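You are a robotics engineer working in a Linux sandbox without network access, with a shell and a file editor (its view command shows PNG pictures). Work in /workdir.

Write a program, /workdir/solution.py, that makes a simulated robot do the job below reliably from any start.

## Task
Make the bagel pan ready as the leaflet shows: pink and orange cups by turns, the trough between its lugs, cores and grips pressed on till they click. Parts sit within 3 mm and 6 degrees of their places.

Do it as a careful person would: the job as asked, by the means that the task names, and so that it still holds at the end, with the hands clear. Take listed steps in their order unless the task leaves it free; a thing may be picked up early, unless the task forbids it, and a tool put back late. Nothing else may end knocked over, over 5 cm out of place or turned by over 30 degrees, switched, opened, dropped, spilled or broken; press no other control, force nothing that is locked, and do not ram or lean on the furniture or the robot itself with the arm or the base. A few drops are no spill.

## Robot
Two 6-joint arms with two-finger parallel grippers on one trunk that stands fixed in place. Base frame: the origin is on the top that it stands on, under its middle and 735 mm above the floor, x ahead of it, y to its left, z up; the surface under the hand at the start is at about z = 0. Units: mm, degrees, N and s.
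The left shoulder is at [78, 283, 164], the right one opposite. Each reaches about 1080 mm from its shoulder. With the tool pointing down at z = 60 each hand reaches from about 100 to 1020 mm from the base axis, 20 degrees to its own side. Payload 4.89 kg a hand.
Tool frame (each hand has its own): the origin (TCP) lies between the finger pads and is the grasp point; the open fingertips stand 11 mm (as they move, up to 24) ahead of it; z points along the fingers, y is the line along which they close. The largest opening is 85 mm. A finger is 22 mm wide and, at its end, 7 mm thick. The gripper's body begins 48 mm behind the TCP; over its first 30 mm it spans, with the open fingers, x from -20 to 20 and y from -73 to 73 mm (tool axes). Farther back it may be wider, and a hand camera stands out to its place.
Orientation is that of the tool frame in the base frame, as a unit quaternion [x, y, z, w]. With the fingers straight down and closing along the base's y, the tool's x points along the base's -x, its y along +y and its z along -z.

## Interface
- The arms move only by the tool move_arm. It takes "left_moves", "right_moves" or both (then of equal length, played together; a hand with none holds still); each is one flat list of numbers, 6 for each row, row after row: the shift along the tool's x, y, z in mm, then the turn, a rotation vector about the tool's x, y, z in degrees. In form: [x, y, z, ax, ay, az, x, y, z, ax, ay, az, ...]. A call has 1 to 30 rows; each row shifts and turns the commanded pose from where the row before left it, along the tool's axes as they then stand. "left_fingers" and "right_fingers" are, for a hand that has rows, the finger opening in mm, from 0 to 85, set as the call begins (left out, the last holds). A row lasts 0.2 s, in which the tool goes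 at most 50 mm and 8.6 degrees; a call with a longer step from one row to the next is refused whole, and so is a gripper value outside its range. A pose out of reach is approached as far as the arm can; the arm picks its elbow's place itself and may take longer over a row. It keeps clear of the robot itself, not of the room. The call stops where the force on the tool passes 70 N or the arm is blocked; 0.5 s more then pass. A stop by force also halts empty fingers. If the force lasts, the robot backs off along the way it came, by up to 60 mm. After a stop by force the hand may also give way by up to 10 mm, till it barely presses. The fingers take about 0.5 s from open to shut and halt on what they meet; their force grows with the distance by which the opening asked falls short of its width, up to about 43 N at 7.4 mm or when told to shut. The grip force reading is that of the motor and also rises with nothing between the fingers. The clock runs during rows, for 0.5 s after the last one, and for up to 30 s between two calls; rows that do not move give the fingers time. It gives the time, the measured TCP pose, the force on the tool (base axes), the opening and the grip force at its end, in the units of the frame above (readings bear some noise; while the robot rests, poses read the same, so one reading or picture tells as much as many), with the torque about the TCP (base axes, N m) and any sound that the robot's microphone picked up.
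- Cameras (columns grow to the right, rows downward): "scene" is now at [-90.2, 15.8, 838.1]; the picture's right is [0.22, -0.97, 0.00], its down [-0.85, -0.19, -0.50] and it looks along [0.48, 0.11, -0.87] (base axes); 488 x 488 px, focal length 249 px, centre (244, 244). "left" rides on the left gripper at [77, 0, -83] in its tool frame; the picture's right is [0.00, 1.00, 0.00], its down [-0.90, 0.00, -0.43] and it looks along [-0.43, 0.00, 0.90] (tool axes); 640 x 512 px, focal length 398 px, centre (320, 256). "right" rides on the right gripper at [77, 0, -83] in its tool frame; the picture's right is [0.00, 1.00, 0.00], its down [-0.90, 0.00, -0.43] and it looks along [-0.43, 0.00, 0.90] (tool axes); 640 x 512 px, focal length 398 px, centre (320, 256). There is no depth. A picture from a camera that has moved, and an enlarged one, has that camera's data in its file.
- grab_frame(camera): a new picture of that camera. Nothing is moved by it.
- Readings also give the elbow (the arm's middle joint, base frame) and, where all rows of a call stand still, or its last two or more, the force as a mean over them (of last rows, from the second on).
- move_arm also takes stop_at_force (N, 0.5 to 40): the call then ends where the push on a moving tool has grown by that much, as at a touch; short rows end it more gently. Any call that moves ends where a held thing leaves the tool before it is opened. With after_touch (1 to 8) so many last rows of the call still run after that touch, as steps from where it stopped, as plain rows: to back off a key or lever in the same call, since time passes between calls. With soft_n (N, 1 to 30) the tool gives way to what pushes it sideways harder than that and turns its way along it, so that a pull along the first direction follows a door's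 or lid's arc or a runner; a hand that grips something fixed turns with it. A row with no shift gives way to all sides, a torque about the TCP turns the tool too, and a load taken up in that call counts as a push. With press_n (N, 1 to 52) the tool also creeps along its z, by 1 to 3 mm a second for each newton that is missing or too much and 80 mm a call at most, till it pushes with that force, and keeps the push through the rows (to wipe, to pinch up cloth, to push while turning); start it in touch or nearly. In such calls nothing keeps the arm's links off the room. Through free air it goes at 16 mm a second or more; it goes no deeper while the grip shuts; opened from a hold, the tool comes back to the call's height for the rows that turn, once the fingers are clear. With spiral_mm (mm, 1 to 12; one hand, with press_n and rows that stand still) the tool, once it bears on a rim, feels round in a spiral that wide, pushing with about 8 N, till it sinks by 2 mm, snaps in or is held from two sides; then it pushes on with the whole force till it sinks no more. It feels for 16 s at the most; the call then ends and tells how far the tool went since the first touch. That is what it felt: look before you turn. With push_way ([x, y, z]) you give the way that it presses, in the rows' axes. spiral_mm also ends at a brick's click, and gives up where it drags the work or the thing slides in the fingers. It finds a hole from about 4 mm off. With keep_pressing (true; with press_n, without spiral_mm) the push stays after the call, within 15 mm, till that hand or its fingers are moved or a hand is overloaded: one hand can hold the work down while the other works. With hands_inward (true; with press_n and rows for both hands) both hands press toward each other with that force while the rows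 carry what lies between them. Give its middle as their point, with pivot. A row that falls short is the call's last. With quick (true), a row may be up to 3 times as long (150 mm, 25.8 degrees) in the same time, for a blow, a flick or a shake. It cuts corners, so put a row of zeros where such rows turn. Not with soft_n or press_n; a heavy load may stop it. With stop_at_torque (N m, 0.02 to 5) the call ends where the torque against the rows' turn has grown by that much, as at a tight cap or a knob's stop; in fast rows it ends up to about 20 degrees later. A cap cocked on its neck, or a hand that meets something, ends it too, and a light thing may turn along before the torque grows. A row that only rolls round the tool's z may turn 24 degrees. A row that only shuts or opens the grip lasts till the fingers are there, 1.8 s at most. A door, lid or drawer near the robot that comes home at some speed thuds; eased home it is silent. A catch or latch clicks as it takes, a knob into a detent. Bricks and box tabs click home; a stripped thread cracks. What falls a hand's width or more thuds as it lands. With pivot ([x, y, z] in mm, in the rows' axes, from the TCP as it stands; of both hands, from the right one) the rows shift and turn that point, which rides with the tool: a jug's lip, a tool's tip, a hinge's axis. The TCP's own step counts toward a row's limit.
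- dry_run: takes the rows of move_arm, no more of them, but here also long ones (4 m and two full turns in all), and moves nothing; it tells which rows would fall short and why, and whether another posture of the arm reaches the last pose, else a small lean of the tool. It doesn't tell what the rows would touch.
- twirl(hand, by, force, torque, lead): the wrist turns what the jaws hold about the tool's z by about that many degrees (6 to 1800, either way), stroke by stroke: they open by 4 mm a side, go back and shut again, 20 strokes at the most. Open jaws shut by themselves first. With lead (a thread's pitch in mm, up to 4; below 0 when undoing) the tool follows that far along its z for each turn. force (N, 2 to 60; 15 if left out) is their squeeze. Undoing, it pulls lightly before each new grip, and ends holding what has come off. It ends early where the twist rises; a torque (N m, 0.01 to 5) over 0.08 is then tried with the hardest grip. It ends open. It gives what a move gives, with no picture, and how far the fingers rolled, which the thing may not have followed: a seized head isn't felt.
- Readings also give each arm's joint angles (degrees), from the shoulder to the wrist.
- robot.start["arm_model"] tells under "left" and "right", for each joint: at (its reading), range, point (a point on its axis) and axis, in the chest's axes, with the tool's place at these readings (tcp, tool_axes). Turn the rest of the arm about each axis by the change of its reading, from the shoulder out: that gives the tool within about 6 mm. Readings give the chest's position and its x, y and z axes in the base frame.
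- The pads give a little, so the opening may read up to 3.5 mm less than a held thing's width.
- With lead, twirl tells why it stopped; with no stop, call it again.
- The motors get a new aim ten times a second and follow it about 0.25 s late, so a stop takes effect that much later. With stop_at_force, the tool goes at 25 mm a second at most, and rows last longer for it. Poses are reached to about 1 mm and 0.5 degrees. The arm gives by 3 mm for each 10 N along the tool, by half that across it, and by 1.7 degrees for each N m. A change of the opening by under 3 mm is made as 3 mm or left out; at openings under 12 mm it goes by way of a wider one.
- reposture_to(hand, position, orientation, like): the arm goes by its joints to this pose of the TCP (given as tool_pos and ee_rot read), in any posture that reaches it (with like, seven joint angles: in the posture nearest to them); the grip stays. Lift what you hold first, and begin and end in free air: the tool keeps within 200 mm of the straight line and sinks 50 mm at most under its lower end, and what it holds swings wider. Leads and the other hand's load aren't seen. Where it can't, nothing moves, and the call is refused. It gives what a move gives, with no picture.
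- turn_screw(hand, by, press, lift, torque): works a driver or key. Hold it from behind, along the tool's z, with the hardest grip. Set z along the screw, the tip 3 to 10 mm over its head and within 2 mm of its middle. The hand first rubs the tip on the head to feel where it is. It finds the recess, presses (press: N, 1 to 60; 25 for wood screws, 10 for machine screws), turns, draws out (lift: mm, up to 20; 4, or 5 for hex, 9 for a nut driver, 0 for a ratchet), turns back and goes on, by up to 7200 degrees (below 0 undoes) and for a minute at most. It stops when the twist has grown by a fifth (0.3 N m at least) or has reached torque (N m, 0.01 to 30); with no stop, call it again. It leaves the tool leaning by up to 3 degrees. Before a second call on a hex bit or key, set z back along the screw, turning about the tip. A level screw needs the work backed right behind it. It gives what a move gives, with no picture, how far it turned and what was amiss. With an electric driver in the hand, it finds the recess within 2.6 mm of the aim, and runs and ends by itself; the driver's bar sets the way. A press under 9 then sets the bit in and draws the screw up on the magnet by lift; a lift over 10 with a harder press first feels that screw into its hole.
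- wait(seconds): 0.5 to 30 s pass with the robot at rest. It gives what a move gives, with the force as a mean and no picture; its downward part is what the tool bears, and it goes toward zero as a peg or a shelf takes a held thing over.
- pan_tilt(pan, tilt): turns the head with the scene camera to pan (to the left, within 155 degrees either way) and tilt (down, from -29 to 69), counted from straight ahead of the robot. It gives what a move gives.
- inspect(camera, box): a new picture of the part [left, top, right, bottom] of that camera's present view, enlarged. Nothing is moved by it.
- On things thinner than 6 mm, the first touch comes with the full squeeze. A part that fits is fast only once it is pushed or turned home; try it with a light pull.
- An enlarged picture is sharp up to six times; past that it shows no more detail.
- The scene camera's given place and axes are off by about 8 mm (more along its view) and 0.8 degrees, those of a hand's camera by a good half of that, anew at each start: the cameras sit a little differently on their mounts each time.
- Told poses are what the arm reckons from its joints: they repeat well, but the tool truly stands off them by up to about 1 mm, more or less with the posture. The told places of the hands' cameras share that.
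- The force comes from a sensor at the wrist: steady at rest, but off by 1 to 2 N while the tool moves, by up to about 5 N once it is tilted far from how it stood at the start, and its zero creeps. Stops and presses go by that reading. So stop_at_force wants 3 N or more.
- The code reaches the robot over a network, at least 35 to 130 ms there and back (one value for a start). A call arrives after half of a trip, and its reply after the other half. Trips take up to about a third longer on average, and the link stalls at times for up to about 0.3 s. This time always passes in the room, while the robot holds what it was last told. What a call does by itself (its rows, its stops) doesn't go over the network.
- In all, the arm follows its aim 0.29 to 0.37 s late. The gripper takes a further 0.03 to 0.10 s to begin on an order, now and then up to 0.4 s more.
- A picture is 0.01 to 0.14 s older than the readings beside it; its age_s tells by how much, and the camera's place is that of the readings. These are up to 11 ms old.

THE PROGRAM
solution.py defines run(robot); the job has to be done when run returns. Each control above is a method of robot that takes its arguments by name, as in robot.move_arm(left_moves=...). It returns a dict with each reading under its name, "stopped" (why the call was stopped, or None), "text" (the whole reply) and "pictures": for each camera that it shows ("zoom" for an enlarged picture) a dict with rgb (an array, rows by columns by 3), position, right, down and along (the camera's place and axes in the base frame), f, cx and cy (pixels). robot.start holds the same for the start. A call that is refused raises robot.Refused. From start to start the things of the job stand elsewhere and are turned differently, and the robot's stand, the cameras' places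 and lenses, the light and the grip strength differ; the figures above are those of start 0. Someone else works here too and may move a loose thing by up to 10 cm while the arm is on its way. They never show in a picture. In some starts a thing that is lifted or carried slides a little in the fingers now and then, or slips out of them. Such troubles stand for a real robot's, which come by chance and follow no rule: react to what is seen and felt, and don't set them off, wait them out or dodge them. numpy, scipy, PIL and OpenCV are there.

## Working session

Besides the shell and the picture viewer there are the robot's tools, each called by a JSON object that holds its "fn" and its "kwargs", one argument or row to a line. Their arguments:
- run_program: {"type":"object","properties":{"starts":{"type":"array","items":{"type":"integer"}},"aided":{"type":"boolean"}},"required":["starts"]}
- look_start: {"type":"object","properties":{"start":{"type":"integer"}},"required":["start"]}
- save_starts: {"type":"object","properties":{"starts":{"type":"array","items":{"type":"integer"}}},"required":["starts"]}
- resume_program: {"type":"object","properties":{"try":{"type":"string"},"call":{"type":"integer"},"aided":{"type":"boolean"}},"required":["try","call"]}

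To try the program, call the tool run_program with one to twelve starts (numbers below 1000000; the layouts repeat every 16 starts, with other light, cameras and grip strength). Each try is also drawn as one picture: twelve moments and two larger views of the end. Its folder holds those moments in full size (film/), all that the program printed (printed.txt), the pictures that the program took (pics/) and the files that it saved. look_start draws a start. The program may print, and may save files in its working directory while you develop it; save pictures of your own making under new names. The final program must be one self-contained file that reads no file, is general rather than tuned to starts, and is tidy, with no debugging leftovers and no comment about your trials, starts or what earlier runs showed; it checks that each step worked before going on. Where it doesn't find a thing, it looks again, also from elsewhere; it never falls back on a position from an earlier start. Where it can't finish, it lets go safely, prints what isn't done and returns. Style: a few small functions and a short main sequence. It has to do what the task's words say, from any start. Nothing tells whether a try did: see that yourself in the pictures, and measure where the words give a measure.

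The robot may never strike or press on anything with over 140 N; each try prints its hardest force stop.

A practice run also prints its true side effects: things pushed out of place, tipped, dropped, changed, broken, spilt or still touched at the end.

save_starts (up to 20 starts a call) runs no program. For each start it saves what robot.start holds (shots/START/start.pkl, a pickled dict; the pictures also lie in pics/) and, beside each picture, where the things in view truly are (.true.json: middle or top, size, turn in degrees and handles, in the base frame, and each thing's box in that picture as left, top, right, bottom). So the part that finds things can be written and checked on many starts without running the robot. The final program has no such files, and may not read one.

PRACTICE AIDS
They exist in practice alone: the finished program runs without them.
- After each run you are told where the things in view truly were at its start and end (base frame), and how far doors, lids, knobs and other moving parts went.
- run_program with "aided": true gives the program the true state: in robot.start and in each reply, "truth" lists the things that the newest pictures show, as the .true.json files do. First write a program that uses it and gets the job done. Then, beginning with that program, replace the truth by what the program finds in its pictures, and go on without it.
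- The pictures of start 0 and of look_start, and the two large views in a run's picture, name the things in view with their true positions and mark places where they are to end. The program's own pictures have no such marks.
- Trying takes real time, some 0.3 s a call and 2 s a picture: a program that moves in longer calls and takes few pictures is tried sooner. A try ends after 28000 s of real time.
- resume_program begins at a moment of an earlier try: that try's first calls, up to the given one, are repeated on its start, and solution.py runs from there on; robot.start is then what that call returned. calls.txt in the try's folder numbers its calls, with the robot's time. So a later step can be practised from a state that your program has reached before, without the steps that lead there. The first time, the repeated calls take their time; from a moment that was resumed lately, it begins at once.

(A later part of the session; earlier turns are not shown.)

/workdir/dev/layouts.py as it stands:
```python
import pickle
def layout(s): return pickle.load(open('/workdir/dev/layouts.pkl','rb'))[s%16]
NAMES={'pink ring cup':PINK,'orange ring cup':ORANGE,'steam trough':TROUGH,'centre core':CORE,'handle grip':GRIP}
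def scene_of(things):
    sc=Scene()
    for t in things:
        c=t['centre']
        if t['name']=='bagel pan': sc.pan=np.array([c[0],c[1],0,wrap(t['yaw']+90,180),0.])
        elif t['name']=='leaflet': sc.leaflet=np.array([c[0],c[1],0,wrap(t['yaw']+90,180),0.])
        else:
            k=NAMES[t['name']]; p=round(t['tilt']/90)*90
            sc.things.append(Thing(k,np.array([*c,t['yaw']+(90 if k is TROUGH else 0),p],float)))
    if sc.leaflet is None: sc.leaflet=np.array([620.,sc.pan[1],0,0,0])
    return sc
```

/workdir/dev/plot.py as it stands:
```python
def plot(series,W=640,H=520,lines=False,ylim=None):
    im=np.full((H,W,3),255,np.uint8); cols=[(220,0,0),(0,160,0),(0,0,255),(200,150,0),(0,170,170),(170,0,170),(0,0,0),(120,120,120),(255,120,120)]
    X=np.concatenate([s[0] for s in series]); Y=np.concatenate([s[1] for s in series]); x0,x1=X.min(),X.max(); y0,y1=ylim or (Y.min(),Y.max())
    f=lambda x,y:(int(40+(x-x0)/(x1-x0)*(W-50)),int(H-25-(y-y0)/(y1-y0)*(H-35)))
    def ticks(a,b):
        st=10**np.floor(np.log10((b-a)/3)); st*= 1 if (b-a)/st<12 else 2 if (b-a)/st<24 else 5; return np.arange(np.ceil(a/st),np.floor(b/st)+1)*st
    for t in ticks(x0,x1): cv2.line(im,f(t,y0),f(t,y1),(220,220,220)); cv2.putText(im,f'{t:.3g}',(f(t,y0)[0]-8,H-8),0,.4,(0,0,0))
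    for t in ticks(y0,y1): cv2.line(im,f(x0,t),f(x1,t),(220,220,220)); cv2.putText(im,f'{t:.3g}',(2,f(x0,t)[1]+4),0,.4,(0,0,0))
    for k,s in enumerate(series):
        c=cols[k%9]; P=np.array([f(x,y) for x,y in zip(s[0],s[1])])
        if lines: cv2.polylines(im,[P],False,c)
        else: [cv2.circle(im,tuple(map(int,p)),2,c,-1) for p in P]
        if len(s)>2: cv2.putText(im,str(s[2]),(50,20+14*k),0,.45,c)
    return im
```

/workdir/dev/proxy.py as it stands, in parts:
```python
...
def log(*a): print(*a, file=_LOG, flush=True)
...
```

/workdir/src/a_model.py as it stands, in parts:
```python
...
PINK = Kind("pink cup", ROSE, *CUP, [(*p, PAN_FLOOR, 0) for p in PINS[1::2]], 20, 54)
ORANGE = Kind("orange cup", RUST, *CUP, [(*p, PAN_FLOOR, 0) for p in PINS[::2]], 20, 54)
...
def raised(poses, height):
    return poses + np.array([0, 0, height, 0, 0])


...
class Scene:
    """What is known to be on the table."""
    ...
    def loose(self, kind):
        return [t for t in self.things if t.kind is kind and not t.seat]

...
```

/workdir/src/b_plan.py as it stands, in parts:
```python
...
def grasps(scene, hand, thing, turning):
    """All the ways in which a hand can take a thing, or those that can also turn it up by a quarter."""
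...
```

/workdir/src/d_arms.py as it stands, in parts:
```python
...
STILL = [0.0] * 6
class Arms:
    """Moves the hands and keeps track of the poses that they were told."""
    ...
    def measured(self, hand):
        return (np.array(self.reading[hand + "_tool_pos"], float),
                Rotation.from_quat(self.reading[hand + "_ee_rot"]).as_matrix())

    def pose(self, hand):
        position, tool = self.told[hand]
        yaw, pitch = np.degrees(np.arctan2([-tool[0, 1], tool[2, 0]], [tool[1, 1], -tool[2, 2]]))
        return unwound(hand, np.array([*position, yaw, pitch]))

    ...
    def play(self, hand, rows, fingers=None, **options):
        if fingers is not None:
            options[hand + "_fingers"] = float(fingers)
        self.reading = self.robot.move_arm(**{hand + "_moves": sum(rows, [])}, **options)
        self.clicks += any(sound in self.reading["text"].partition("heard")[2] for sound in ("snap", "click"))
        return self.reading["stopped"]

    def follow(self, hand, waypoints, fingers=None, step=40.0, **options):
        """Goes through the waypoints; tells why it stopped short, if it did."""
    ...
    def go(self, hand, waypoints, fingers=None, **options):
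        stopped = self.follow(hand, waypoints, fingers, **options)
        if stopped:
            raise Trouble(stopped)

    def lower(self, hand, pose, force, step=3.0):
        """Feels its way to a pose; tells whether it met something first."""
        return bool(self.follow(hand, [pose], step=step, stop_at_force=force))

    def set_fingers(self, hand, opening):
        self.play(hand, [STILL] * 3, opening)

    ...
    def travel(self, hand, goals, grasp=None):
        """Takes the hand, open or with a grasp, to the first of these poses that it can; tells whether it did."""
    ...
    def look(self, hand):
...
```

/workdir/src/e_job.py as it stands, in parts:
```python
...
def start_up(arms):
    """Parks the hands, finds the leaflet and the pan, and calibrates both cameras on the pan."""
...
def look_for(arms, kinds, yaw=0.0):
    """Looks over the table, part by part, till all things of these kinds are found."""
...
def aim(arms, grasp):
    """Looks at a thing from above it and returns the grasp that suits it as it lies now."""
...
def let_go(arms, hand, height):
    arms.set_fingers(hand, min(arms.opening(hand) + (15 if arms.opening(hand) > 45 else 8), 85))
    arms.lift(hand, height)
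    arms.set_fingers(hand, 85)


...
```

```bash
cd /workdir && ls runs | tail -8 && grep -v " dry " runs/015_start1/log.txt | sed -n '/THINGS/,$p' | cut -c1-230 | head -90
```

```text
012_start28
013_start18
013_start29
013_start30
013_start31
014_start31
015_start0
015_start1
THINGS [('pink cup', array([409.54, 286.41,  12.  ,  -3.7 ,   0.  ])), ('pink cup', array([443.94, 180.51,  12.  ,   2.16,   0.  ])), ('orange cup', array([351.44, 175.61,  12.  ,  -0.25,   0.  ])), ('orange cup', array([550.71, 2
46 t63.7 left n12 {'left_fingers': 85.0} [370.5, 369.7, 299.0] F [0.3, -0.3, -0.1] w 85.2 0.1
48 t66.9 right n12 {'right_fingers': 39.0} [424.8, -295.3, 87.1] F [0.1, -0.2, 0.1] w 38.8 0.1
MOVE trough right [ 425.29 -294.77   12.      7.75    0.  ] [ 425.29 -294.77   33.63  -82.25    0.  ] -> [326.46 -30.72  16.     4.61   0.  ] [326.46 -30.72  37.63 -85.39   0.  ] (0, 0, 4.0, 0) 18
49 look right [ 425.14 -294.93   87.47  -82.21   -0.02]
TROUBLE the trough is not where it was
50 t69.0 right n3 {'right_fingers': 46.8} [424.9, -295.5, 87.2] F [0.1, -0.1, -0.1] w 46.8 0.0
51 t70.3 right n3 {} [424.6, -295.4, 110.3] F [-0.1, 0.0, -0.7] w 46.8 0.0
52 t71.9 right n3 {'right_fingers': 85.0} [424.6, -295.3, 110.2] F [0.0, 0.3, -0.9] w 84.8 0.0
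53 look right [ 424.98 -295.07  110.09  -82.19   -0.04]
55 t78.6 right n26 {'right_fingers': 39.0} [425.7, -294.7, 87.4] F [0.8, 0.3, 0.2] w 39.2 0.1
MOVE trough right [ 425.78 -294.07   12.      8.01    0.  ] [ 425.78 -294.07   33.63   98.01    0.  ] -> [326.46 -30.72  16.     4.61   0.  ] [326.46 -30.72  37.63  94.61   0.  ] (0, 0, 4.0, 0) 20
56 look right [ 425.76 -294.26   87.56   98.06    0.03]
57 t80.3 right n2 {} [425.6, -295.7, 87.4] F [0.3, 0.4, 0.2] w 39.2 0.0
58 t83.4 right n12 {'stop_at_force': 7} [425.8, -295.7, 33.5] F [0.7, 0.2, 0.4] w 38.8 0.1
59 t84.9 right n3 {'right_fingers': 0.0} [425.7, -295.7, 33.6] F [0.5, 0.1, 1.1] w 28.0 22.9
60 t86.7 right n5 {} [425.3, -295.4, 88.1] F [0.0, 0.4, -1.4] w 28.0 22.6
62 t89.2 right n9 {} [326.2, -30.5, 87.6] F [0.7, 0.7, -1.1] w 28.0 22.7
63 look right [326.38 -30.66  87.62  94.56  -0.05]
held trough [-0.71  0.05  2.81  0.09  3.94] 0.59 (array([326.69, -30.71,   0.  ,   4.54,   0.  ]), np.float64(0.32432432432432434), np.float64(0.7676718254702208)) [326.46 -30.72   0.     4.61   0.  ]
64 t91.3 right n5 {} [327.0, -32.1, 53.2] F [0.0, 0.2, -0.4] w 28.0 23.1
65 t93.2 right n7 {'stop_at_force': 4} [327.3, -31.4, 41.5] F [0.0, 0.4, 0.4] w 28.0 23.2 stopped in row 7 (right hand): the force on the tool changed by as much as was asked; the commanded pose now lies on the row's line, as far 
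insert trough (0, 0) [ 0.66  0.24  1.1  -0.16 -0.07]
66 t94.7 right n3 {'right_fingers': 36.0} [327.3, -31.4, 41.5] F [-0.3, 0.0, 0.1] w 36.0 0.0
67 t96.2 right n4 {} [327.1, -31.7, 90.6] F [-0.6, 0.1, -0.5] w 36.0 0.2
68 t98.0 right n3 {'right_fingers': 85.0} [327.1, -31.7, 90.5] F [-0.4, 0.2, -0.6] w 85.2 0.1
69 look right [327.24 -31.49  90.46  94.54   3.89]
seated trough [-0.27 -2.92  0.    0.46  0.  ] 0.4
71 t102.2 right n14 {'right_fingers': 85.0} [369.7, -370.9, 299.6] F [0.5, 0.8, -0.5] w 85.2 0.1
73 t104.8 left n9 {'left_fingers': 74.0} [443.2, 179.1, 83.5] F [0.4, 0.1, 0.4] w 74.4 0.1
MOVE pink cup left [443.94 180.51  12.     2.16   0.  ] [443.94 180.51  30.11   0.     0.  ] -> [386.51 -26.32  16.     0.     0.  ] [386.51 -26.32  34.11  -2.16   0.  ] (60, 0, 4.0, 0) 0
74 look left [443.72 180.09  83.93  -0.07  -0.07]
75 t106.3 left n2 {} [443.2, 179.3, 83.6] F [0.4, 0.2, 0.6] w 74.4 0.1
76 t109.4 left n12 {'stop_at_force': 7} [443.2, 179.3, 30.3] F [0.1, -0.3, 0.3] w 74.4 0.1
77 t111.1 left n3 {'left_fingers': 54.0} [443.2, 179.2, 30.3] F [0.0, 0.1, 0.3] w 57.6 1.4 stopped in row 3 (left hand): the held thing left the tool; the commanded pose is now the measured one
78 t112.5 left n5 {} [443.6, 179.0, 84.0] F [0.6, 0.5, -0.1] w 54.4 0.0 stopped in row 5 (left hand): the held thing left the tool; the commanded pose is now the measured one
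TROUBLE stopped in row 5 (left hand): the held thing left the tool; the commanded pose is now the measured one
79 t114.0 left n3 {'left_fingers': 69.4} [443.6, 179.1, 84.1] F [0.8, 0.3, -0.1] w 69.2 0.1
80 t115.4 left n3 {} [443.5, 179.1, 109.8] F [0.1, 0.1, 0.2] w 69.2 0.1
81 t116.9 left n3 {'left_fingers': 85.0} [443.5, 179.1, 109.8] F [0.2, 0.1, 0.1] w 85.2 0.0
82 look left [443.57 179.03 109.94   0.23   0.08]
84 t118.8 left n2 {'left_fingers': 74.0} [442.8, 179.0, 83.9] F [0.6, -0.5, 0.4] w 74.4 0.0
MOVE pink cup left [443.09 179.06  12.     5.6    0.  ] [443.09 179.06  30.11   0.     0.  ] -> [386.13 -25.88  16.     0.     0.  ] [386.13 -25.88  34.11  -5.6    0.  ] (60, 0, 4.0, 0) 1
85 look left [443.   179.04  84.05   0.07   0.03]
86 t120.3 left n2 {} [442.8, 178.9, 83.9] F [0.3, -0.5, 0.1] w 74.4 0.2
87 t123.4 left n12 {'stop_at_force': 7} [443.3, 179.0, 30.2] F [0.6, 0.5, 0.3] w 74.4 0.1
88 t125.1 left n3 {'left_fingers': 54.0} [443.2, 179.1, 30.7] F [0.2, 0.3, 1.5] w 54.4 3.2
89 t126.9 left n5 {} [443.3, 179.1, 84.4] F [0.0, -0.1, -0.6] w 54.4 3.2
91 t129.1 left n7 {} [386.7, -26.4, 84.3] F [0.0, 0.2, 0.2] w 54.4 2.6
92 look left [386.3  -26.04  84.17  -5.54   0.  ]
held pink cup [-1.07 -0.26  0.07 -0.01 -4.15] 0.55 (array([326.13, -30.73,   0.  ,   4.36,   0.  ]), np.float64(0.11704834605597965), np.float64(0.8981312249650873)) [325.8  -30.82   0.     4.35   0.  ]
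93 t130.9 left n4 {} [385.2, -25.9, 59.9] F [0.1, 0.2, 0.2] w 54.4 2.9
94 t133.7 left n11 {'stop_at_force': 4} [386.3, -25.8, 34.3] F [0.2, 0.2, 0.3] w 54.4 3.3 stopped in row 11 (left hand): the force on the tool changed by as much as was asked; the commanded pose now lies on the row's line, as far 
insert pink cup (0, 0) [ 1.32  0.49  0.09  0.3  -0.09]
95 t135.3 left n3 {'left_fingers': 69.4} [386.3, -25.8, 34.3] F [0.1, 0.3, 0.4] w 69.2 0.1
96 t136.8 left n4 {} [386.5, -25.9, 84.3] F [0.2, 0.0, 0.1] w 69.2 0.2
97 t138.3 left n3 {'left_fingers': 85.0} [386.5, -25.9, 84.3] F [0.2, -0.1, -0.2] w 85.2 0.1
98 look left [386.36 -25.83  84.24  -5.39  -4.24]
seated pink cup [ 0.51  0.05  0.   -3.4   0.  ] 0.7
100 t141.6 left n9 {'left_fingers': 74.0} [409.5, 286.8, 83.6] F [0.7, -0.1, -0.1] w 74.4 0.0
MOVE pink cup left [409.4  286.68  12.    -3.25   0.  ] [409.4  286.68  30.11  -0.     0.  ] -> [ 273.76 -123.16   16.      0.      0.  ] [ 273.76 -123.16   34.11    3.25    0.  ] (-60, -88, 4.0, 0) 3
101 look left [409.43 286.71  83.96  -0.1   -0.  ]
102 t143.0 left n2 {} [409.4, 286.6, 83.6] F [0.5, 0.1, 0.0] w 74.4 0.0
103 t146.2 left n12 {'stop_at_force': 7} [409.9, 286.7, 29.9] F [-0.1, 0.0, 0.4] w 74.4 0.0
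104 t147.9 left n3 {'left_fingers': 54.0} [410.0, 286.5, 30.1] F [0.2, 0.4, 0.4] w 57.6 1.8 stopped in row 3 (left hand): the held thing left the tool; the commanded pose is now the measured one
105 t149.2 left n5 {} [410.1, 286.6, 83.6] F [0.2, 0.0, -0.2] w 54.0 0.0 stopped in row 5 (left hand): the held thing left the tool; the commanded pose is now the measured one
TROUBLE stopped in row 5 (left hand): the held thing left the tool; the commanded pose is now the measured one
106 t150.8 left n3 {'left_fingers': 69.0} [410.1, 286.6, 83.7] F [0.3, -0.2, -0.3] w 68.8 0.1
107 t152.1 left n3 {} [409.8, 286.6, 110.2] F [0.0, 0.2, 0.2] w 68.8 0.0
108 t153.6 left n3 {'left_fingers': 85.0} [409.8, 286.6, 110.2] F [0.2, 0.1, 0.1] w 84.8 0.0
109 look left [410.01 286.6  110.06  -0.34  -0.31]
111 t155.5 left n2 {'left_fingers': 74.0} [410.1, 286.6, 84.4] F [0.4, -0.2, 0.5] w 74.0 0.0
MOVE pink cup left [409.67 286.76  12.    -1.08   0.  ] [409.67 286.76  30.11   0.     0.  ] -> [ 273.76 -123.16   16.      0.      0.  ] [ 273.76 -123.16   34.11    1.08    0.  ] (-60, -88, 4.0, 0) 4
112 look left [409.8  286.71  84.2    0.07   0.  ]
113 t157.1 left n2 {} [410.1, 286.6, 84.5] F [0.5, -0.2, 0.7] w 74.0 0.1
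114 t160.3 left n12 {'stop_at_force': 7} [410.2, 286.3, 30.0] F [0.1, 0.1, 0.5] w 74.0 0.0
115 t162.5 left n3 {'left_fingers': 54.0} [410.4, 286.5, 30.6] F [0.0, -0.1, 3.8] w 54.8 3.7
116 t164.2 left n5 {} [409.9, 286.4, 83.9] F [-0.1, 0.1, -0.3] w 54.8 3.0
118 t167.4 left n12 {} [273.3, -123.0, 83.9] F [0.4, 0.0, 0.2] w 54.8 3.1
119 look left [ 273.62 -123.11   84.05    1.     -0.03]
held pink cup [-0.29 -0.29 -0.7  -0.02 -2.9 ] 0.43 (array([326.08, -30.61,   0.  ,   4.62,   0.  ]), np.float64(0.3786764705882353), np.float64(0.8395072709477747)) [326.49 -30.62   0.     4.61   0.  ]
120 t169.2 left n4 {} [273.1, -123.1, 59.4] F [0.4, -0.2, 0.1] w 54.8 3.3
121 t172.2 left n12 {'stop_at_force': 4} [274.3, -123.2, 34.5] F [0.7, 0.0, 0.1] w 54.8 11.9 stopped in row 12 (left hand): the force on the tool changed by as much as was asked; the commanded pose now lies on the row's line, as f
insert pink cup (0, 0) [ 1.21  0.39  1.11  0.3  -0.07]
122 t173.8 left n3 {'left_fingers': 69.8} [274.3, -123.1, 34.3] F [0.6, -0.1, 0.1] w 70.4 0.0
123 t175.3 left n4 {} [274.0, -123.2, 83.5] F [0.5, 0.0, -0.6] w 70.4 0.1
124 t176.8 left n3 {'left_fingers': 85.0} [274.1, -123.3, 83.4] F [0.3, 0.1, -0.6] w 85.2 0.2
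125 look left [ 274.21 -123.2    83.42    1.25   -2.98]
seated pink cup [ 0.55  0.24  0.   -1.79  0.  ] 0.61
127 t180.0 left n9 {'left_fingers': 74.0} [221.7, 183.1, 84.7] F [0.8, 0.0, 0.5] w 74.4 0.1
```

```bash
cd /workdir && cat dev/lib.py; cat mont.py; cat start0/pics/000_scene.true.json 2>/dev/null | head -50; ls start0/pics shots | head -40
```

```text
import pickle, glob, sys, time
from PIL import Image
for f in ('src/a_model.py','src/b_plan.py','src/c_vision.py','dev/layouts.py','dev/plot.py'): exec(compile(open('/workdir/'+f).read(),f,'exec'))
np.set_printoptions(suppress=True, precision=2, linewidth=200)
KN={k.name:k for k in KINDS}
def load(f,mount=None):
    d=pickle.load(open(f,'rb')); sh=dict(d['shot'],rgb=np.array(Image.open(f[:-3]+'png').convert('RGB')))
    p=Picture(sh,d['measured'][0],d['mount'] if mount is None else mount,d['screens']); p.d=d; p.file=f
    if d['leaflet'] is not None: p.screen(leaflet_outline(d['leaflet']),12)
    p.scene=Scene(d['pan'],d['leaflet'],[Thing(KN[n],q,s) for n,q,s in d['things']]); return p
def show(p,a=.35):
    col=np.array([[150,110,60],[255,255,200],[110,110,130],[255,100,220],[255,60,0],[0,200,200],[0,0,0]],np.uint8)
    return (p.shot['rgb']*(1-a)+col[p.hues]*a).astype(np.uint8)
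def draw(im,p,P,c=(0,255,0)): cv2.polylines(im,[cv2.convexHull(np.round(16*p.project(P)).astype(np.int32))],True,c,1,cv2.LINE_AA,4)
def sheet(ims,n,out='/workdir/pics/a.png'):
    ims=list(ims)
    while len(ims)%n: ims.append(ims[0]*0)
    Image.fromarray(np.vstack([np.hstack(ims[i:i+n]) for i in range(0,len(ims),n)])).save(out)
def near_truth(p):
    return min(p.d['truth'],key=lambda t:np.linalg.norm(np.array(t['centre'])-p.d['measured'][0]))
import sys
from PIL import Image, ImageDraw
out=sys.argv[1]; n=int(sys.argv[2]); fs=sys.argv[3:]
sc=1
if fs[0].startswith('s='): sc=float(fs[0][2:]); fs=fs[1:]
ims=[Image.open(f).convert('RGB') for f in fs]
ims=[i.resize((int(i.width*sc),int(i.height*sc)),Image.LANCZOS) for i in ims]
w=max(i.width for i in ims); h=max(i.height for i in ims)
W=Image.new('RGB',(w*n,h*((len(ims)+n-1)//n)))
d=ImageDraw.Draw(W)
for k,i in enumerate(ims):
    W.paste(i,((k%n)*w,(k//n)*h)); d.text(((k%n)*w+3,(k//n)*h+3),fs[k].split('/')[-1],fill=(255,255,0))
W.save(out)
shots:
0
1
10
11
12
13
14
15
2
3
4
5
6
7
8
9

start0/pics:
000_left.json
000_left.png
000_right.json
000_right.png
000_scene.json
000_scene.png
```

```bash
cd /workdir && cat > dev/x_cup.py <<'EOF'

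def run(robot):
    scene = Scene()
    arms = Arms(robot, scene)
    start_up(arms)
    look_for(arms, [PINK, ORANGE])
    cups = scene.loose(PINK) + scene.loose(ORANGE)
    plans = [[54, 54, 54], [50, 50, 50], [46, 46, 46], [40, 40, 40], [0, 0, 0], [60, 56, 52, 49]]
    for cup, plan in zip(cups, plans):
        log('=== plan', plan)
        g = grasps(scene, 'left', cup, False)[0]
        if not arms.travel('left', [g.above]): continue
        arms.set_fingers('left', 74)
        try:
            g = aim(arms, g)
        except Trouble as e:
            log(e); continue
        def tr(tag):
            p = arms.look('left')
            t = min(robot.truth, key=lambda t: np.linalg.norm(np.array(t['centre'][:2]) - arms.pose('left')[:2]))
            log('TRUTH', tag, {k: v for k, v in t.items() if k not in ('box',)}, arms.measured('left')[0])
        arms.go('left', [g.above]); arms.lower('left', g.pose, 7, 5)
        tr('open')
        for o in plan:
            arms.play('left', [STILL] * 3, o)
        tr('closed')
        arms.follow('left', [g.above], step=15.0)
        arms.follow('left', [g.above], step=15.0)
        tr('up')
        arms.follow('left', [g.above + [0, -100, 60, 40, 0]])
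        arms.follow('left', [g.above + [0, -100, 60, 40, 0]])
        arms.follow('left', [g.above])
        arms.follow('left', [g.above])
        tr('back')
        arms.follow('left', [raised(g.pose, 12)], step=10.0)
        arms.lower('left', raised(g.pose, -4), 4)
        let_go(arms, 'left', 84)
        tr('end')
EOF
cat src/a_model.py src/b_plan.py src/c_vision.py src/d_arms.py src/e_job.py dev/x_cup.py dev/proxy.py > solution.py
```

```text
(no output)
```

{"fn": "run_program", "kwargs": {
  "starts": [0,1],
  "aided": true
}}

```text
start 0: the program ran to its end; ended at 256 s after 195 calls; force stops 0; side effects: none; picture: runs/016_start0/film.png
truly, at the start (base frame, mm): bagel pan middle [328.0, 120.0, 20.0], turned -89.0 degrees; pink ring cup middle [205.0, 333.0, 12.0], turned -88.0 degrees; orange ring cup middle [292.0, 346.0, 12.0], turned 108.0 degrees; pink ring cup middle [383.0, 471.0, 12.0], turned -90.0 degrees; orange ring cup middle [302.0, 466.0, 12.0], turned 92.0 degrees; pink ring cup middle [424.0, 325.0, 12.0], turned -93.0 degrees; orange ring cup middle [558.0, 445.0, 12.0], turned -92.0 degrees; steam trough middle [406.0, -175.0, 12.0], turned -80.0 degrees; centre core middle [304.0, -105.0, 17.0], turned -119.0 degrees; centre core middle [212.0, -107.0, 10.0], turned 176.0 degrees; centre core middle [183.0, -250.0, 17.0], turned -112.0 degrees; centre core middle [469.0, 1.0, 17.0], turned -114.0 degrees; centre core middle [286.0, -179.0, 17.0], turned -68.0 degrees; centre core middle [345.0, -126.0, 17.0], turned -87.0 degrees; handle grip middle [565.0, -137.0, 13.0], turned -69.0 degrees; handle grip middle [575.0, -196.0, 13.0], turned -99.0 degrees
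truly, at the end (base frame, mm): bagel pan middle [328.0, 120.0, 20.0], turned -89.0 degrees; pink ring cup middle [204.0, 334.0, 12.0], turned -89.0 degrees; orange ring cup middle [291.0, 346.0, 12.0], turned 107.0 degrees; pink ring cup middle [383.0, 471.0, 12.0], turned -90.0 degrees; orange ring cup middle [302.0, 466.0, 12.0], turned 92.0 degrees; pink ring cup middle [423.0, 325.0, 12.0], turned -94.0 degrees; orange ring cup middle [558.0, 445.0, 12.0], turned -92.0 degrees; steam trough middle [406.0, -175.0, 12.0], turned -80.0 degrees; centre core middle [304.0, -105.0, 17.0], turned -119.0 degrees; centre core middle [212.0, -107.0, 10.0], turned 176.0 degrees; centre core middle [183.0, -250.0, 17.0], turned -112.0 degrees; centre core middle [469.0, 1.0, 17.0], turned -114.0 degrees; centre core middle [286.0, -179.0, 17.0], turned -68.0 degrees; centre core middle [345.0, -126.0, 17.0], turned -87.0 degrees; handle grip middle [565.0, -137.0, 13.0], turned -69.0 degrees; handle grip middle [575.0, -196.0, 13.0], turned -99.0 degrees

start 1: the program ran to its end; ended at 84 s after 68 calls; force stops 0; side effects: none; picture: runs/016_start1/film.png
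truly, at the start (base frame, mm): bagel pan middle [327.0, -31.0, 20.0], turned -85.0 degrees; pink ring cup middle [221.0, 185.0, 12.0], turned -72.0 degrees; orange ring cup middle [351.0, 175.0, 12.0], turned -87.0 degrees; pink ring cup middle [410.0, 286.0, 12.0], turned 9.0 degrees; orange ring cup middle [223.0, 305.0, 12.0], turned -104.0 degrees; pink ring cup middle [443.0, 179.0, 12.0], turned -79.0 degrees; orange ring cup middle [550.0, 300.0, 12.0], turned -171.0 degrees; steam trough middle [426.0, -295.0, 12.0], turned -82.0 degrees; centre core middle [215.0, -313.0, 10.0], turned -34.0 degrees; centre core middle [265.0, -380.0, 10.0], turned -5.0 degrees; centre core middle [324.0, -316.0, 17.0], turned -103.0 degrees; handle grip middle [500.0, -290.0, 13.0], turned -84.0 degrees; handle grip middle [534.0, -353.0, 9.0], turned 58.0 degrees; leaflet middle [624.0, -39.0, 133.0], turned -95.0 degrees
truly, at the end (base frame, mm): bagel pan middle [327.0, -31.0, 20.0], turned -85.0 degrees; pink ring cup middle [221.0, 185.0, 12.0], turned -72.0 degrees; orange ring cup middle [351.0, 175.0, 12.0], turned -87.0 degrees; pink ring cup middle [410.0, 286.0, 12.0], turned 9.0 degrees; orange ring cup middle [223.0, 305.0, 12.0], turned -104.0 degrees; pink ring cup middle [443.0, 179.0, 12.0], turned -79.0 degrees; orange ring cup middle [550.0, 300.0, 12.0], turned -171.0 degrees; steam trough middle [426.0, -295.0, 12.0], turned -82.0 degrees; centre core middle [275.0, -325.0, 17.0], turned -91.0 degrees; centre core middle [272.0, -243.0, 17.0], turned -110.0 degrees; centre core middle [265.0, -380.0, 10.0], turned -5.0 degrees; centre core middle [324.0, -316.0, 17.0], turned -103.0 degrees; handle grip middle [500.0, -290.0, 13.0], turned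 -84.0 degrees; handle grip middle [534.0, -353.0, 9.0], turned 58.0 degrees
```

```bash
cd /workdir && grep -v " dry " runs/016_start0/log.txt | sed -n '/=== plan/,$p' | grep -v look | cut -c1-210; grep -v " dry " runs/016_start1/log.txt | sed -n '/=== plan/,$p' | cut -c1-210
```

```text
=== plan [54, 54, 54]
46 t63.3 left n11 {'left_fingers': 85.0} [384.7, 471.3, 82.8] F [0.0, -0.4, -0.3] w 85.3 0.1
47 t65.0 left n3 {'left_fingers': 74.0} [384.7, 471.2, 82.8] F [0.0, -0.3, -0.3] w 74.4 0.0
49 t66.5 left n2 {} [384.7, 471.2, 83.7] F [-0.1, -0.5, -0.5] w 74.4 0.0
50 t69.6 left n12 {'stop_at_force': 7} [384.2, 471.2, 30.2] F [-0.1, -0.5, 0.7] w 74.4 0.1
TRUTH open {'name': 'pink ring cup', 'centre': [383.0, 471.0, 12.0], 'size': [63.0, 61.0, 24.0], 'yaw': -90.0, 'tilt': 0, 'foot_top_z': [0.0, 24.0]} [384.2 471.2  30.2]
52 t71.4 left n3 {'left_fingers': 54.0} [384.3, 471.0, 31.0] F [-0.2, -0.5, 2.9] w 55.6 4.2
53 t72.8 left n3 {'left_fingers': 54.0} [384.3, 471.0, 31.0] F [-0.1, -0.2, 2.8] w 55.6 3.4
54 t74.1 left n3 {'left_fingers': 54.0} [384.3, 471.0, 31.0] F [-0.1, -0.3, 3.0] w 55.6 3.7
TRUTH closed {'name': 'pink ring cup', 'centre': [383.0, 471.0, 12.0], 'size': [63.0, 61.0, 24.0], 'yaw': -90.0, 'tilt': 0, 'foot_top_z': [0.0, 24.0]} [384.3 471.   31. ]
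56 t76.1 left n5 {} [384.0, 471.2, 83.4] F [0.0, 0.1, 0.1] w 55.6 3.3
57 t77.3 left n2 {} [384.0, 471.3, 83.4] F [-0.1, 0.2, 0.1] w 55.6 2.7
TRUTH up {'name': 'pink ring cup', 'centre': [382.0, 471.0, 65.0], 'size': [63.0, 61.0, 24.0], 'yaw': -90.0, 'tilt': 0, 'foot_top_z': [53.0, 77.0]} [384.  471.3  83.4]
59 t79.7 left n7 {} [384.3, 371.0, 144.0] F [0.0, -0.2, -0.4] w 55.6 2.9
60 t80.8 left n2 {} [384.3, 371.1, 143.9] F [0.2, -0.3, -0.3] w 55.6 3.3
61 t82.9 left n7 {} [383.4, 470.5, 83.5] F [0.1, -1.3, 0.1] w 55.6 2.9
62 t84.1 left n2 {} [384.0, 470.6, 84.2] F [-0.2, -1.2, -0.5] w 55.6 3.2
TRUTH back {'name': 'pink ring cup', 'centre': [382.0, 471.0, 65.0], 'size': [63.0, 61.0, 24.0], 'yaw': -90.0, 'tilt': 0, 'foot_top_z': [53.0, 78.0]} [384.  470.6  84.2]
64 t86.3 left n6 {} [383.7, 470.8, 41.9] F [-0.2, -0.8, 0.8] w 55.6 3.5
65 t88.2 left n7 {'stop_at_force': 4} [384.4, 470.8, 30.2] F [-0.2, -0.5, 0.1] w 55.6 2.7 stopped in row 7 (left hand): the force on the tool changed by as much as was asked; the commanded pose now lies on the 
66 t89.8 left n3 {'left_fingers': 70.6} [384.4, 470.8, 30.2] F [-0.2, -0.5, 0.4] w 70.7 0.0
67 t91.3 left n4 {} [384.3, 470.7, 84.1] F [0.8, -0.2, -0.2] w 70.7 0.0
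68 t92.8 left n3 {'left_fingers': 85.0} [384.1, 470.7, 84.1] F [-0.3, -0.1, 0.0] w 84.8 0.0
TRUTH end {'name': 'pink ring cup', 'centre': [383.0, 471.0, 12.0], 'size': [63.0, 61.0, 24.0], 'yaw': -90.0, 'tilt': 0, 'foot_top_z': [0.0, 24.0]} [384.1 470.7  84.1]
=== plan [50, 50, 50]
71 t95.0 left n5 {'left_fingers': 85.0} [425.9, 326.6, 84.6] F [-0.3, -0.5, 0.1] w 84.8 0.0
72 t96.5 left n3 {'left_fingers': 74.0} [425.9, 326.7, 84.5] F [-0.3, -0.5, 0.1] w 74.1 0.0
74 t98.0 left n2 {} [424.5, 324.7, 84.4] F [-0.3, -0.4, -0.2] w 74.1 0.1
75 t101.1 left n12 {'stop_at_force': 7} [424.6, 324.6, 30.2] F [0.2, -0.7, 1.0] w 74.1 0.0
TRUTH open {'name': 'pink ring cup', 'centre': [424.0, 325.0, 12.0], 'size': [63.0, 61.0, 24.0], 'yaw': -93.0, 'tilt': 0, 'foot_top_z': [0.0, 24.0]} [424.6 324.6  30.2]
77 t102.9 left n3 {'left_fingers': 50.0} [424.7, 324.5, 32.1] F [-0.7, -0.3, 5.5] w 52.5 6.4
78 t104.3 left n3 {'left_fingers': 50.0} [424.8, 324.5, 32.0] F [-0.7, -0.3, 5.7] w 52.5 6.8
79 t105.6 left n3 {'left_fingers': 50.0} [424.8, 324.5, 32.0] F [-0.6, -0.2, 5.7] w 52.5 6.9
TRUTH closed {'name': 'pink ring cup', 'centre': [424.0, 325.0, 12.0], 'size': [63.0, 61.0, 24.0], 'yaw': -94.0, 'tilt': 0, 'foot_top_z': [0.0, 24.0]} [424.8 324.5  32. ]
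81 t107.6 left n5 {} [424.2, 325.2, 84.4] F [0.5, -0.1, -0.5] w 52.0 5.7
82 t108.8 left n2 {} [424.2, 325.2, 84.3] F [0.5, 0.0, -0.3] w 52.0 5.9
TRUTH up {'name': 'pink ring cup', 'centre': [423.0, 325.0, 64.0], 'size': [63.0, 61.0, 24.0], 'yaw': -94.0, 'tilt': 0, 'foot_top_z': [52.0, 76.0]} [424.2 325.2  84.3]
84 t111.2 left n7 {} [425.0, 224.1, 144.2] F [0.7, 0.0, -0.1] w 52.0 5.5
85 t112.3 left n2 {} [424.6, 225.3, 144.0] F [0.5, 0.3, 0.1] w 52.0 5.2
86 t114.4 left n7 {} [424.3, 324.8, 84.3] F [0.5, -0.2, 0.0] w 52.0 5.8
87 t115.5 left n2 {} [424.3, 324.7, 84.3] F [0.7, -0.3, 0.0] w 52.0 5.6
TRUTH back {'name': 'pink ring cup', 'centre': [423.0, 325.0, 64.0], 'size': [63.0, 61.0, 24.0], 'yaw': -93.0, 'tilt': 0, 'foot_top_z': [52.0, 76.0]} [424.3 324.7  84.3]
89 t117.8 left n6 {} [424.5, 324.8, 42.0] F [0.3, -0.1, 0.1] w 52.0 5.3
90 t119.6 left n7 {'stop_at_force': 4} [424.9, 324.8, 32.0] F [0.3, 0.1, 0.1] w 52.0 5.3 stopped in row 6 (left hand): the force on the tool changed by as much as was asked; the commanded pose now lies on the r
91 t121.1 left n3 {'left_fingers': 67.0} [424.9, 324.8, 32.0] F [0.2, -0.1, 0.1] w 67.1 0.0
92 t122.6 left n4 {} [423.9, 324.7, 84.0] F [0.0, -0.5, -0.2] w 67.1 0.0
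93 t124.2 left n3 {'left_fingers': 85.0} [424.0, 324.7, 83.9] F [0.0, -0.4, -0.2] w 85.3 0.0
TRUTH end {'name': 'pink ring cup', 'centre': [423.0, 325.0, 12.0], 'size': [63.0, 61.0, 24.0], 'yaw': -94.0, 'tilt': 0, 'foot_top_z': [0.0, 24.0]} [424.  324.7  83.9]
=== plan [46, 46, 46]
96 t126.7 left n7 {'left_fingers': 85.0} [209.1, 333.0, 82.4] F [-0.4, -0.5, -0.1] w 85.3 0.1
97 t128.2 left n3 {'left_fingers': 74.0} [209.1, 333.0, 82.4] F [-0.3, -0.3, -0.1] w 74.4 0.1
99 t129.7 left n2 {} [210.3, 332.2, 82.3] F [-0.1, -0.7, -0.1] w 74.4 0.1
100 t132.9 left n12 {'stop_at_force': 7} [210.0, 332.2, 29.1] F [-0.7, -1.1, 0.2] w 74.4 0.0
TRUTH open {'name': 'pink ring cup', 'centre': [205.0, 333.0, 12.0], 'size': [63.0, 61.0, 24.0], 'yaw': -88.0, 'tilt': 0, 'foot_top_z': [0.0, 24.0]} [210.  332.2  29.1]
102 t135.3 left n3 {'left_fingers': 46.0} [210.8, 332.1, 30.7] F [0.4, -3.7, 7.1] w 48.9 10.3
103 t136.7 left n3 {'left_fingers': 46.0} [210.7, 332.2, 30.7] F [0.4, -3.5, 7.3] w 48.9 10.5
104 t138.0 left n3 {'left_fingers': 46.0} [210.7, 332.2, 30.6] F [0.3, -3.6, 7.4] w 48.9 10.8
TRUTH closed {'name': 'pink ring cup', 'centre': [205.0, 334.0, 12.0], 'size': [63.0, 61.0, 24.0], 'yaw': -89.0, 'tilt': 0, 'foot_top_z': [0.0, 24.0]} [210.7 332.2  30.6]
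106 t140.0 left n5 {} [209.7, 332.0, 82.6] F [-0.3, -0.6, -0.9] w 48.4 8.3
107 t141.1 left n2 {} [209.7, 332.0, 82.5] F [-0.3, -0.6, -1.1] w 48.4 9.4
TRUTH up {'name': 'pink ring cup', 'centre': [204.0, 334.0, 64.0], 'size': [63.0, 61.0, 24.0], 'yaw': -89.0, 'tilt': 0, 'foot_top_z': [52.0, 76.0]} [209.7 332.   82.5]
109 t143.6 left n7 {} [209.7, 232.0, 143.0] F [-0.8, -0.1, 1.5] w 48.4 8.8
110 t144.7 left n2 {} [209.7, 232.1, 142.9] F [-0.8, 0.0, 1.4] w 48.4 8.8
111 t146.8 left n7 {} [210.0, 332.1, 82.8] F [-0.8, -1.3, 0.0] w 48.4 8.8
112 t147.9 left n2 {} [210.2, 332.0, 82.9] F [-0.9, -1.4, -0.3] w 48.4 8.9
TRUTH back {'name': 'pink ring cup', 'centre': [204.0, 334.0, 64.0], 'size': [63.0, 61.0, 24.0], 'yaw': -89.0, 'tilt': 0, 'foot_top_z': [52.0, 76.0]} [210.2 332.   82.9]
114 t150.2 left n6 {} [210.2, 332.2, 41.0] F [-0.8, -0.7, 0.5] w 48.4 9.0
115 t152.0 left n7 {'stop_at_force': 4} [210.0, 332.1, 30.6] F [-0.2, -1.0, 0.3] w 48.4 8.9 stopped in row 6 (left hand): the force on the tool changed by as much as was asked; the commanded pose now lies on th
116 t153.5 left n3 {'left_fingers': 63.4} [210.0, 332.1, 30.6] F [-0.3, -0.8, 0.1] w 63.7 0.0
117 t155.0 left n4 {} [210.1, 331.8, 84.4] F [-0.5, -0.9, -0.1] w 63.7 0.0
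118 t156.5 left n3 {'left_fingers': 85.0} [210.1, 331.8, 84.3] F [-0.3, -0.9, -0.3] w 85.3 0.0
TRUTH end {'name': 'pink ring cup', 'centre': [204.0, 334.0, 12.0], 'size': [63.0, 61.0, 24.0], 'yaw': -89.0, 'tilt': 0, 'foot_top_z': [0.0, 24.0]} [210.1 331.8  84.3]
=== plan [40, 40, 40]
121 t158.9 left n6 {'left_fingers': 85.0} [304.7, 466.5, 84.1] F [0.1, -0.5, 0.6] w 85.3 0.0
122 t160.5 left n3 {'left_fingers': 74.0} [304.7, 466.4, 84.1] F [-0.1, -0.4, 0.7] w 74.4 0.2
124 t162.0 left n2 {} [304.7, 466.4, 84.1] F [-0.1, -0.2, 0.7] w 74.4 0.2
125 t165.1 left n12 {'stop_at_force': 7} [303.9, 466.2, 31.0] F [0.5, 0.2, 0.5] w 74.4 0.0
TRUTH open {'name': 'orange ring cup', 'centre': [302.0, 466.0, 12.0], 'size': [63.0, 61.0, 24.0], 'yaw': 92.0, 'tilt': 0, 'foot_top_z': [0.0, 24.0]} [303.9 466.2  31. ]
127 t167.6 left n3 {'left_fingers': 40.0} [304.2, 466.0, 33.2] F [-2.3, -1.6, 10.5] w 44.5 18.3
128 t168.9 left n3 {'left_fingers': 40.0} [304.3, 466.1, 33.2] F [-2.0, -1.7, 10.7] w 44.5 18.3
129 t170.3 left n3 {'left_fingers': 40.0} [304.3, 466.1, 33.2] F [-2.0, -1.6, 10.7] w 44.5 17.6
TRUTH closed {'name': 'orange ring cup', 'centre': [302.0, 466.0, 12.0], 'size': [63.0, 61.0, 24.0], 'yaw': 92.0, 'tilt': 0, 'foot_top_z': [0.0, 24.0]} [304.3 466.1  33.2]
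131 t172.3 left n5 {} [304.1, 465.8, 83.8] F [0.5, -0.1, 0.3] w 43.9 17.2
132 t173.4 left n2 {} [304.1, 465.8, 83.8] F [0.5, -0.3, 0.4] w 43.9 17.3
TRUTH up {'name': 'orange ring cup', 'centre': [302.0, 465.0, 62.0], 'size': [63.0, 61.0, 24.0], 'yaw': 92.0, 'tilt': 0, 'foot_top_z': [50.0, 75.0]} [304.1 465.8  83.8]
134 t175.9 left n7 {} [303.5, 366.4, 144.1] F [0.0, -0.5, 0.6] w 43.9 17.5
135 t177.0 left n2 {} [304.4, 366.8, 144.0] F [0.2, -0.1, 0.7] w 43.9 17.4
136 t179.1 left n7 {} [303.7, 466.2, 84.2] F [-1.0, -0.7, -0.1] w 43.9 16.7
137 t180.2 left n2 {} [303.7, 466.1, 84.2] F [-0.9, -0.5, -0.2] w 43.9 17.4
TRUTH back {'name': 'orange ring cup', 'centre': [302.0, 466.0, 63.0], 'size': [63.0, 61.0, 24.0], 'yaw': 92.0, 'tilt': 0, 'foot_top_z': [51.0, 75.0]} [303.7 466.1  84.2]
139 t182.5 left n6 {} [304.0, 466.3, 42.2] F [-0.4, -0.2, 0.5] w 43.9 17.3
140 t184.2 left n7 {'stop_at_force': 4} [304.7, 466.6, 33.4] F [0.1, -0.2, 1.5] w 43.9 17.0 stopped in row 6 (left hand): the force on the tool changed by as much as was asked; the commanded pose now lies on th
141 t185.7 left n3 {'left_fingers': 51.9} [304.7, 466.6, 33.3] F [0.0, -0.3, 1.0] w 53.3 3.4
142 t187.2 left n4 {} [304.0, 466.3, 83.9] F [-0.5, 0.1, 0.2] w 53.6 3.1
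143 t189.1 left n3 {'left_fingers': 85.0} [304.1, 466.3, 83.9] F [-0.5, 0.1, 0.3] w 85.3 0.0
TRUTH end {'name': 'orange ring cup', 'centre': [302.0, 466.0, 12.0], 'size': [63.0, 61.0, 24.0], 'yaw': 92.0, 'tilt': 0, 'foot_top_z': [0.0, 24.0]} [304.1 466.3  83.9]
=== plan [0, 0, 0]
146 t191.9 left n8 {'left_fingers': 85.0} [559.2, 444.3, 83.8] F [-0.2, -0.6, 0.5] w 85.3 0.1
147 t193.5 left n3 {'left_fingers': 74.0} [559.2, 444.3, 83.8] F [-0.1, -0.4, 0.6] w 74.1 0.0
149 t194.9 left n2 {} [558.2, 444.2, 83.7] F [0.4, -0.4, 0.8] w 74.1 0.0
150 t198.1 left n12 {'stop_at_force': 7} [558.3, 444.2, 30.1] F [0.3, -0.1, 1.0] w 74.1 0.0
TRUTH open {'name': 'orange ring cup', 'centre': [558.0, 445.0, 12.0], 'size': [63.0, 61.0, 24.0], 'yaw': -92.0, 'tilt': 0, 'foot_top_z': [0.0, 24.0]} [558.3 444.2  30.1]
152 t200.6 left n3 {'left_fingers': 0.0} [558.0, 444.5, 32.6] F [-1.1, -0.2, 7.4] w 41.6 39.6
153 t201.9 left n3 {'left_fingers': 0.0} [558.1, 444.5, 32.6] F [-1.0, -0.2, 7.2] w 41.6 40.4
154 t203.2 left n3 {'left_fingers': 0.0} [558.1, 444.5, 32.6] F [-1.0, -0.2, 7.1] w 41.6 40.3
TRUTH closed {'name': 'orange ring cup', 'centre': [557.0, 445.0, 12.0], 'size': [63.0, 61.0, 24.0], 'yaw': -92.0, 'tilt': 0, 'foot_top_z': [0.0, 24.0]} [558.1 444.5  32.6]
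156 t205.3 left n5 {} [558.5, 444.5, 84.5] F [0.4, 0.2, -0.3] w 41.6 39.8
157 t206.4 left n2 {} [558.6, 444.6, 84.4] F [0.6, 0.0, -0.1] w 41.6 40.0
TRUTH up {'name': 'orange ring cup', 'centre': [558.0, 445.0, 64.0], 'size': [63.0, 61.0, 24.0], 'yaw': -92.0, 'tilt': 0, 'foot_top_z': [52.0, 76.0]} [558.6 444.6  84.4]
159 t208.8 left n7 {} [557.9, 344.4, 144.4] F [-0.5, -0.3, 0.2] w 41.6 40.4
160 t210.0 left n2 {} [558.8, 344.8, 144.2] F [-0.1, -0.4, 0.6] w 41.6 39.8
161 t212.1 left n7 {} [558.7, 444.8, 84.0] F [0.5, -0.7, -0.1] w 41.6 40.2
162 t213.2 left n2 {} [558.7, 444.9, 84.0] F [0.4, -0.7, -0.2] w 41.6 39.9
TRUTH back {'name': 'orange ring cup', 'centre': [558.0, 445.0, 63.0], 'size': [63.0, 61.0, 24.0], 'yaw': -92.0, 'tilt': 0, 'foot_top_z': [51.0, 76.0]} [558.7 444.9  84. ]
164 t215.5 left n6 {} [557.8, 444.6, 42.4] F [-0.1, -0.2, 0.5] w 41.6 39.8
165 t217.2 left n7 {'stop_at_force': 4} [557.9, 444.7, 32.5] F [-0.2, -0.1, 1.7] w 41.6 40.0 stopped in row 6 (left hand): the force on the tool changed by as much as was asked; the commanded pose now lies on t
166 t218.7 left n3 {'left_fingers': 49.6} [557.9, 444.7, 32.4] F [0.0, -0.2, 0.8] w 52.0 5.9
167 t220.3 left n4 {} [558.2, 444.7, 84.0] F [0.1, -0.5, 0.0] w 52.0 5.4
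168 t221.8 left n3 {'left_fingers': 85.0} [558.2, 444.8, 84.0] F [0.3, -0.7, -0.2] w 85.3 0.1
TRUTH end {'name': 'orange ring cup', 'centre': [558.0, 445.0, 12.0], 'size': [63.0, 61.0, 24.0], 'yaw': -92.0, 'tilt': 0, 'foot_top_z': [0.0, 24.0]} [558.2 444.8  84. ]
=== plan [60, 56, 52, 49]
171 t224.8 left n9 {'left_fingers': 85.0} [293.8, 346.3, 84.3] F [0.0, -0.6, 0.6] w 85.3 0.0
172 t226.3 left n3 {'left_fingers': 74.0} [293.9, 346.3, 84.3] F [-0.1, -0.6, 0.6] w 74.4 0.1
174 t227.8 left n2 {} [294.8, 346.4, 85.3] F [-0.3, -0.7, 0.4] w 74.4 0.0
175 t230.9 left n12 {'stop_at_force': 7} [295.2, 345.8, 30.1] F [-0.1, 0.1, 0.6] w 74.4 0.0
TRUTH open {'name': 'orange ring cup', 'centre': [292.0, 346.0, 12.0], 'size': [63.0, 61.0, 24.0], 'yaw': 108.0, 'tilt': 0, 'foot_top_z': [0.0, 24.0]} [295.2 345.8  30.1]
177 t232.8 left n3 {'left_fingers': 60.0} [295.2, 345.8, 30.3] F [-0.1, -0.5, 1.2] w 60.3 0.5
178 t234.3 left n3 {'left_fingers': 56.0} [295.3, 345.7, 31.1] F [-0.6, -0.7, 3.5] w 56.4 2.4
179 t235.8 left n3 {'left_fingers': 52.0} [295.6, 345.6, 31.7] F [-1.7, -0.4, 5.9] w 52.8 5.2
180 t237.4 left n3 {'left_fingers': 49.0} [295.8, 345.6, 31.9] F [-2.5, -0.8, 8.0] w 50.7 7.9
TRUTH closed {'name': 'orange ring cup', 'centre': [292.0, 346.0, 12.0], 'size': [63.0, 61.0, 24.0], 'yaw': 107.0, 'tilt': 0, 'foot_top_z': [0.0, 24.0]} [295.8 345.6  31.9]
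182 t239.4 left n5 {} [295.0, 345.6, 84.1] F [-0.3, 0.1, -0.5] w 50.7 6.2
183 t240.5 left n2 {} [295.0, 345.6, 84.0] F [-0.4, 0.2, -0.3] w 50.7 6.2
TRUTH up {'name': 'orange ring cup', 'centre': [292.0, 346.0, 64.0], 'size': [63.0, 61.0, 24.0], 'yaw': 107.0, 'tilt': 0, 'foot_top_z': [52.0, 76.0]} [295.  345.6  84. ]
185 t243.0 left n7 {} [294.4, 245.3, 143.9] F [0.1, -0.1, 0.7] w 50.7 6.0
186 t244.1 left n2 {} [294.1, 245.5, 144.7] F [0.7, 0.1, 0.3] w 50.7 6.4
187 t246.2 left n7 {} [294.4, 346.6, 84.1] F [-0.1, 0.0, 0.5] w 50.7 6.8
188 t247.3 left n2 {} [294.7, 345.3, 84.3] F [0.2, -0.1, 0.6] w 50.7 6.3
TRUTH back {'name': 'orange ring cup', 'centre': [291.0, 346.0, 64.0], 'size': [63.0, 61.0, 24.0], 'yaw': 107.0, 'tilt': 0, 'foot_top_z': [52.0, 77.0]} [294.7 345.3  84.3]
190 t249.6 left n6 {} [294.8, 345.5, 41.7] F [0.3, -0.3, 0.4] w 50.7 6.7
191 t251.4 left n7 {'stop_at_force': 4} [294.9, 345.6, 31.5] F [-0.1, -0.1, -0.1] w 50.7 6.2 stopped in row 6 (left hand): the force on the tool changed by as much as was asked; the commanded pose now lies on t
192 t252.9 left n3 {'left_fingers': 65.7} [294.9, 345.6, 31.5] F [-0.2, -0.3, 0.0] w 66.0 0.0
193 t254.4 left n4 {} [294.3, 345.5, 84.3] F [-0.4, -0.2, -0.7] w 66.0 0.1
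194 t255.9 left n3 {'left_fingers': 85.0} [294.3, 345.5, 84.3] F [-0.7, -0.1, -0.6] w 84.8 0.1
TRUTH end {'name': 'orange ring cup', 'centre': [291.0, 346.0, 12.0], 'size': [63.0, 61.0, 24.0], 'yaw': 107.0, 'tilt': 0, 'foot_top_z': [0.0, 24.0]} [294.3 345.5  84.3]
real 195 cpu 16
=== plan [54, 54, 54]
46 t62.4 left n10 {'left_fingers': 85.0} [410.1, 287.3, 84.4] F [0.5, 0.0, 0.0] w 85.2 0.1
47 t64.0 left n3 {'left_fingers': 74.0} [410.1, 287.3, 84.4] F [0.5, -0.1, -0.2] w 74.4 0.1
48 look left [410.32 286.88  84.2   -0.03  -0.03]
the pink cup is not where it was
=== plan [50, 50, 50]
50 t66.0 left n4 {'left_fingers': 85.0} [444.0, 177.2, 84.0] F [0.2, -0.1, 0.8] w 85.2 0.1
51 t67.5 left n3 {'left_fingers': 74.0} [444.0, 177.3, 83.9] F [0.1, 0.2, 0.5] w 74.4 0.0
52 look left [443.97 177.07  84.08   0.    -0.03]
the pink cup is not where it was
=== plan [46, 46, 46]
54 t70.2 left n7 {'left_fingers': 85.0} [222.4, 184.7, 83.6] F [1.0, 1.0, 0.1] w 85.2 0.1
55 t71.7 left n3 {'left_fingers': 74.0} [222.5, 184.7, 83.6] F [1.0, 0.8, 0.1] w 74.4 0.1
56 look left [222.14 184.35  83.86  -0.     9.96]
the pink cup is not where it was
=== plan [40, 40, 40]
58 t74.0 left n5 {'left_fingers': 85.0} [351.8, 176.3, 84.0] F [0.8, 0.0, 0.1] w 85.2 0.0
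59 t75.6 left n3 {'left_fingers': 74.0} [351.7, 176.3, 84.0] F [0.7, 0.0, 0.1] w 74.4 0.1
60 look left [351.58 175.94  84.08  14.98   0.11]
the orange cup is not where it was
=== plan [0, 0, 0]
62 t78.2 left n7 {'left_fingers': 85.0} [552.7, 299.8, 84.5] F [0.5, -0.1, -0.2] w 85.2 0.1
63 t79.7 left n3 {'left_fingers': 74.0} [552.6, 299.8, 84.5] F [0.5, -0.1, -0.4] w 74.0 0.0
64 look left [552.63 299.7   84.23  -0.     0.03]
the orange cup is not where it was
=== plan [60, 56, 52, 49]
66 t82.9 left n10 {'left_fingers': 85.0} [226.1, 305.1, 83.3] F [0.9, 0.4, 0.8] w 85.2 0.1
67 t84.4 left n3 {'left_fingers': 74.0} [226.2, 305.1, 83.3] F [0.8, 0.6, 0.8] w 74.0 0.0
68 look left [226.   304.47  83.49 -30.07  19.97]
the orange cup is not where it was
real 58 cpu 9
```

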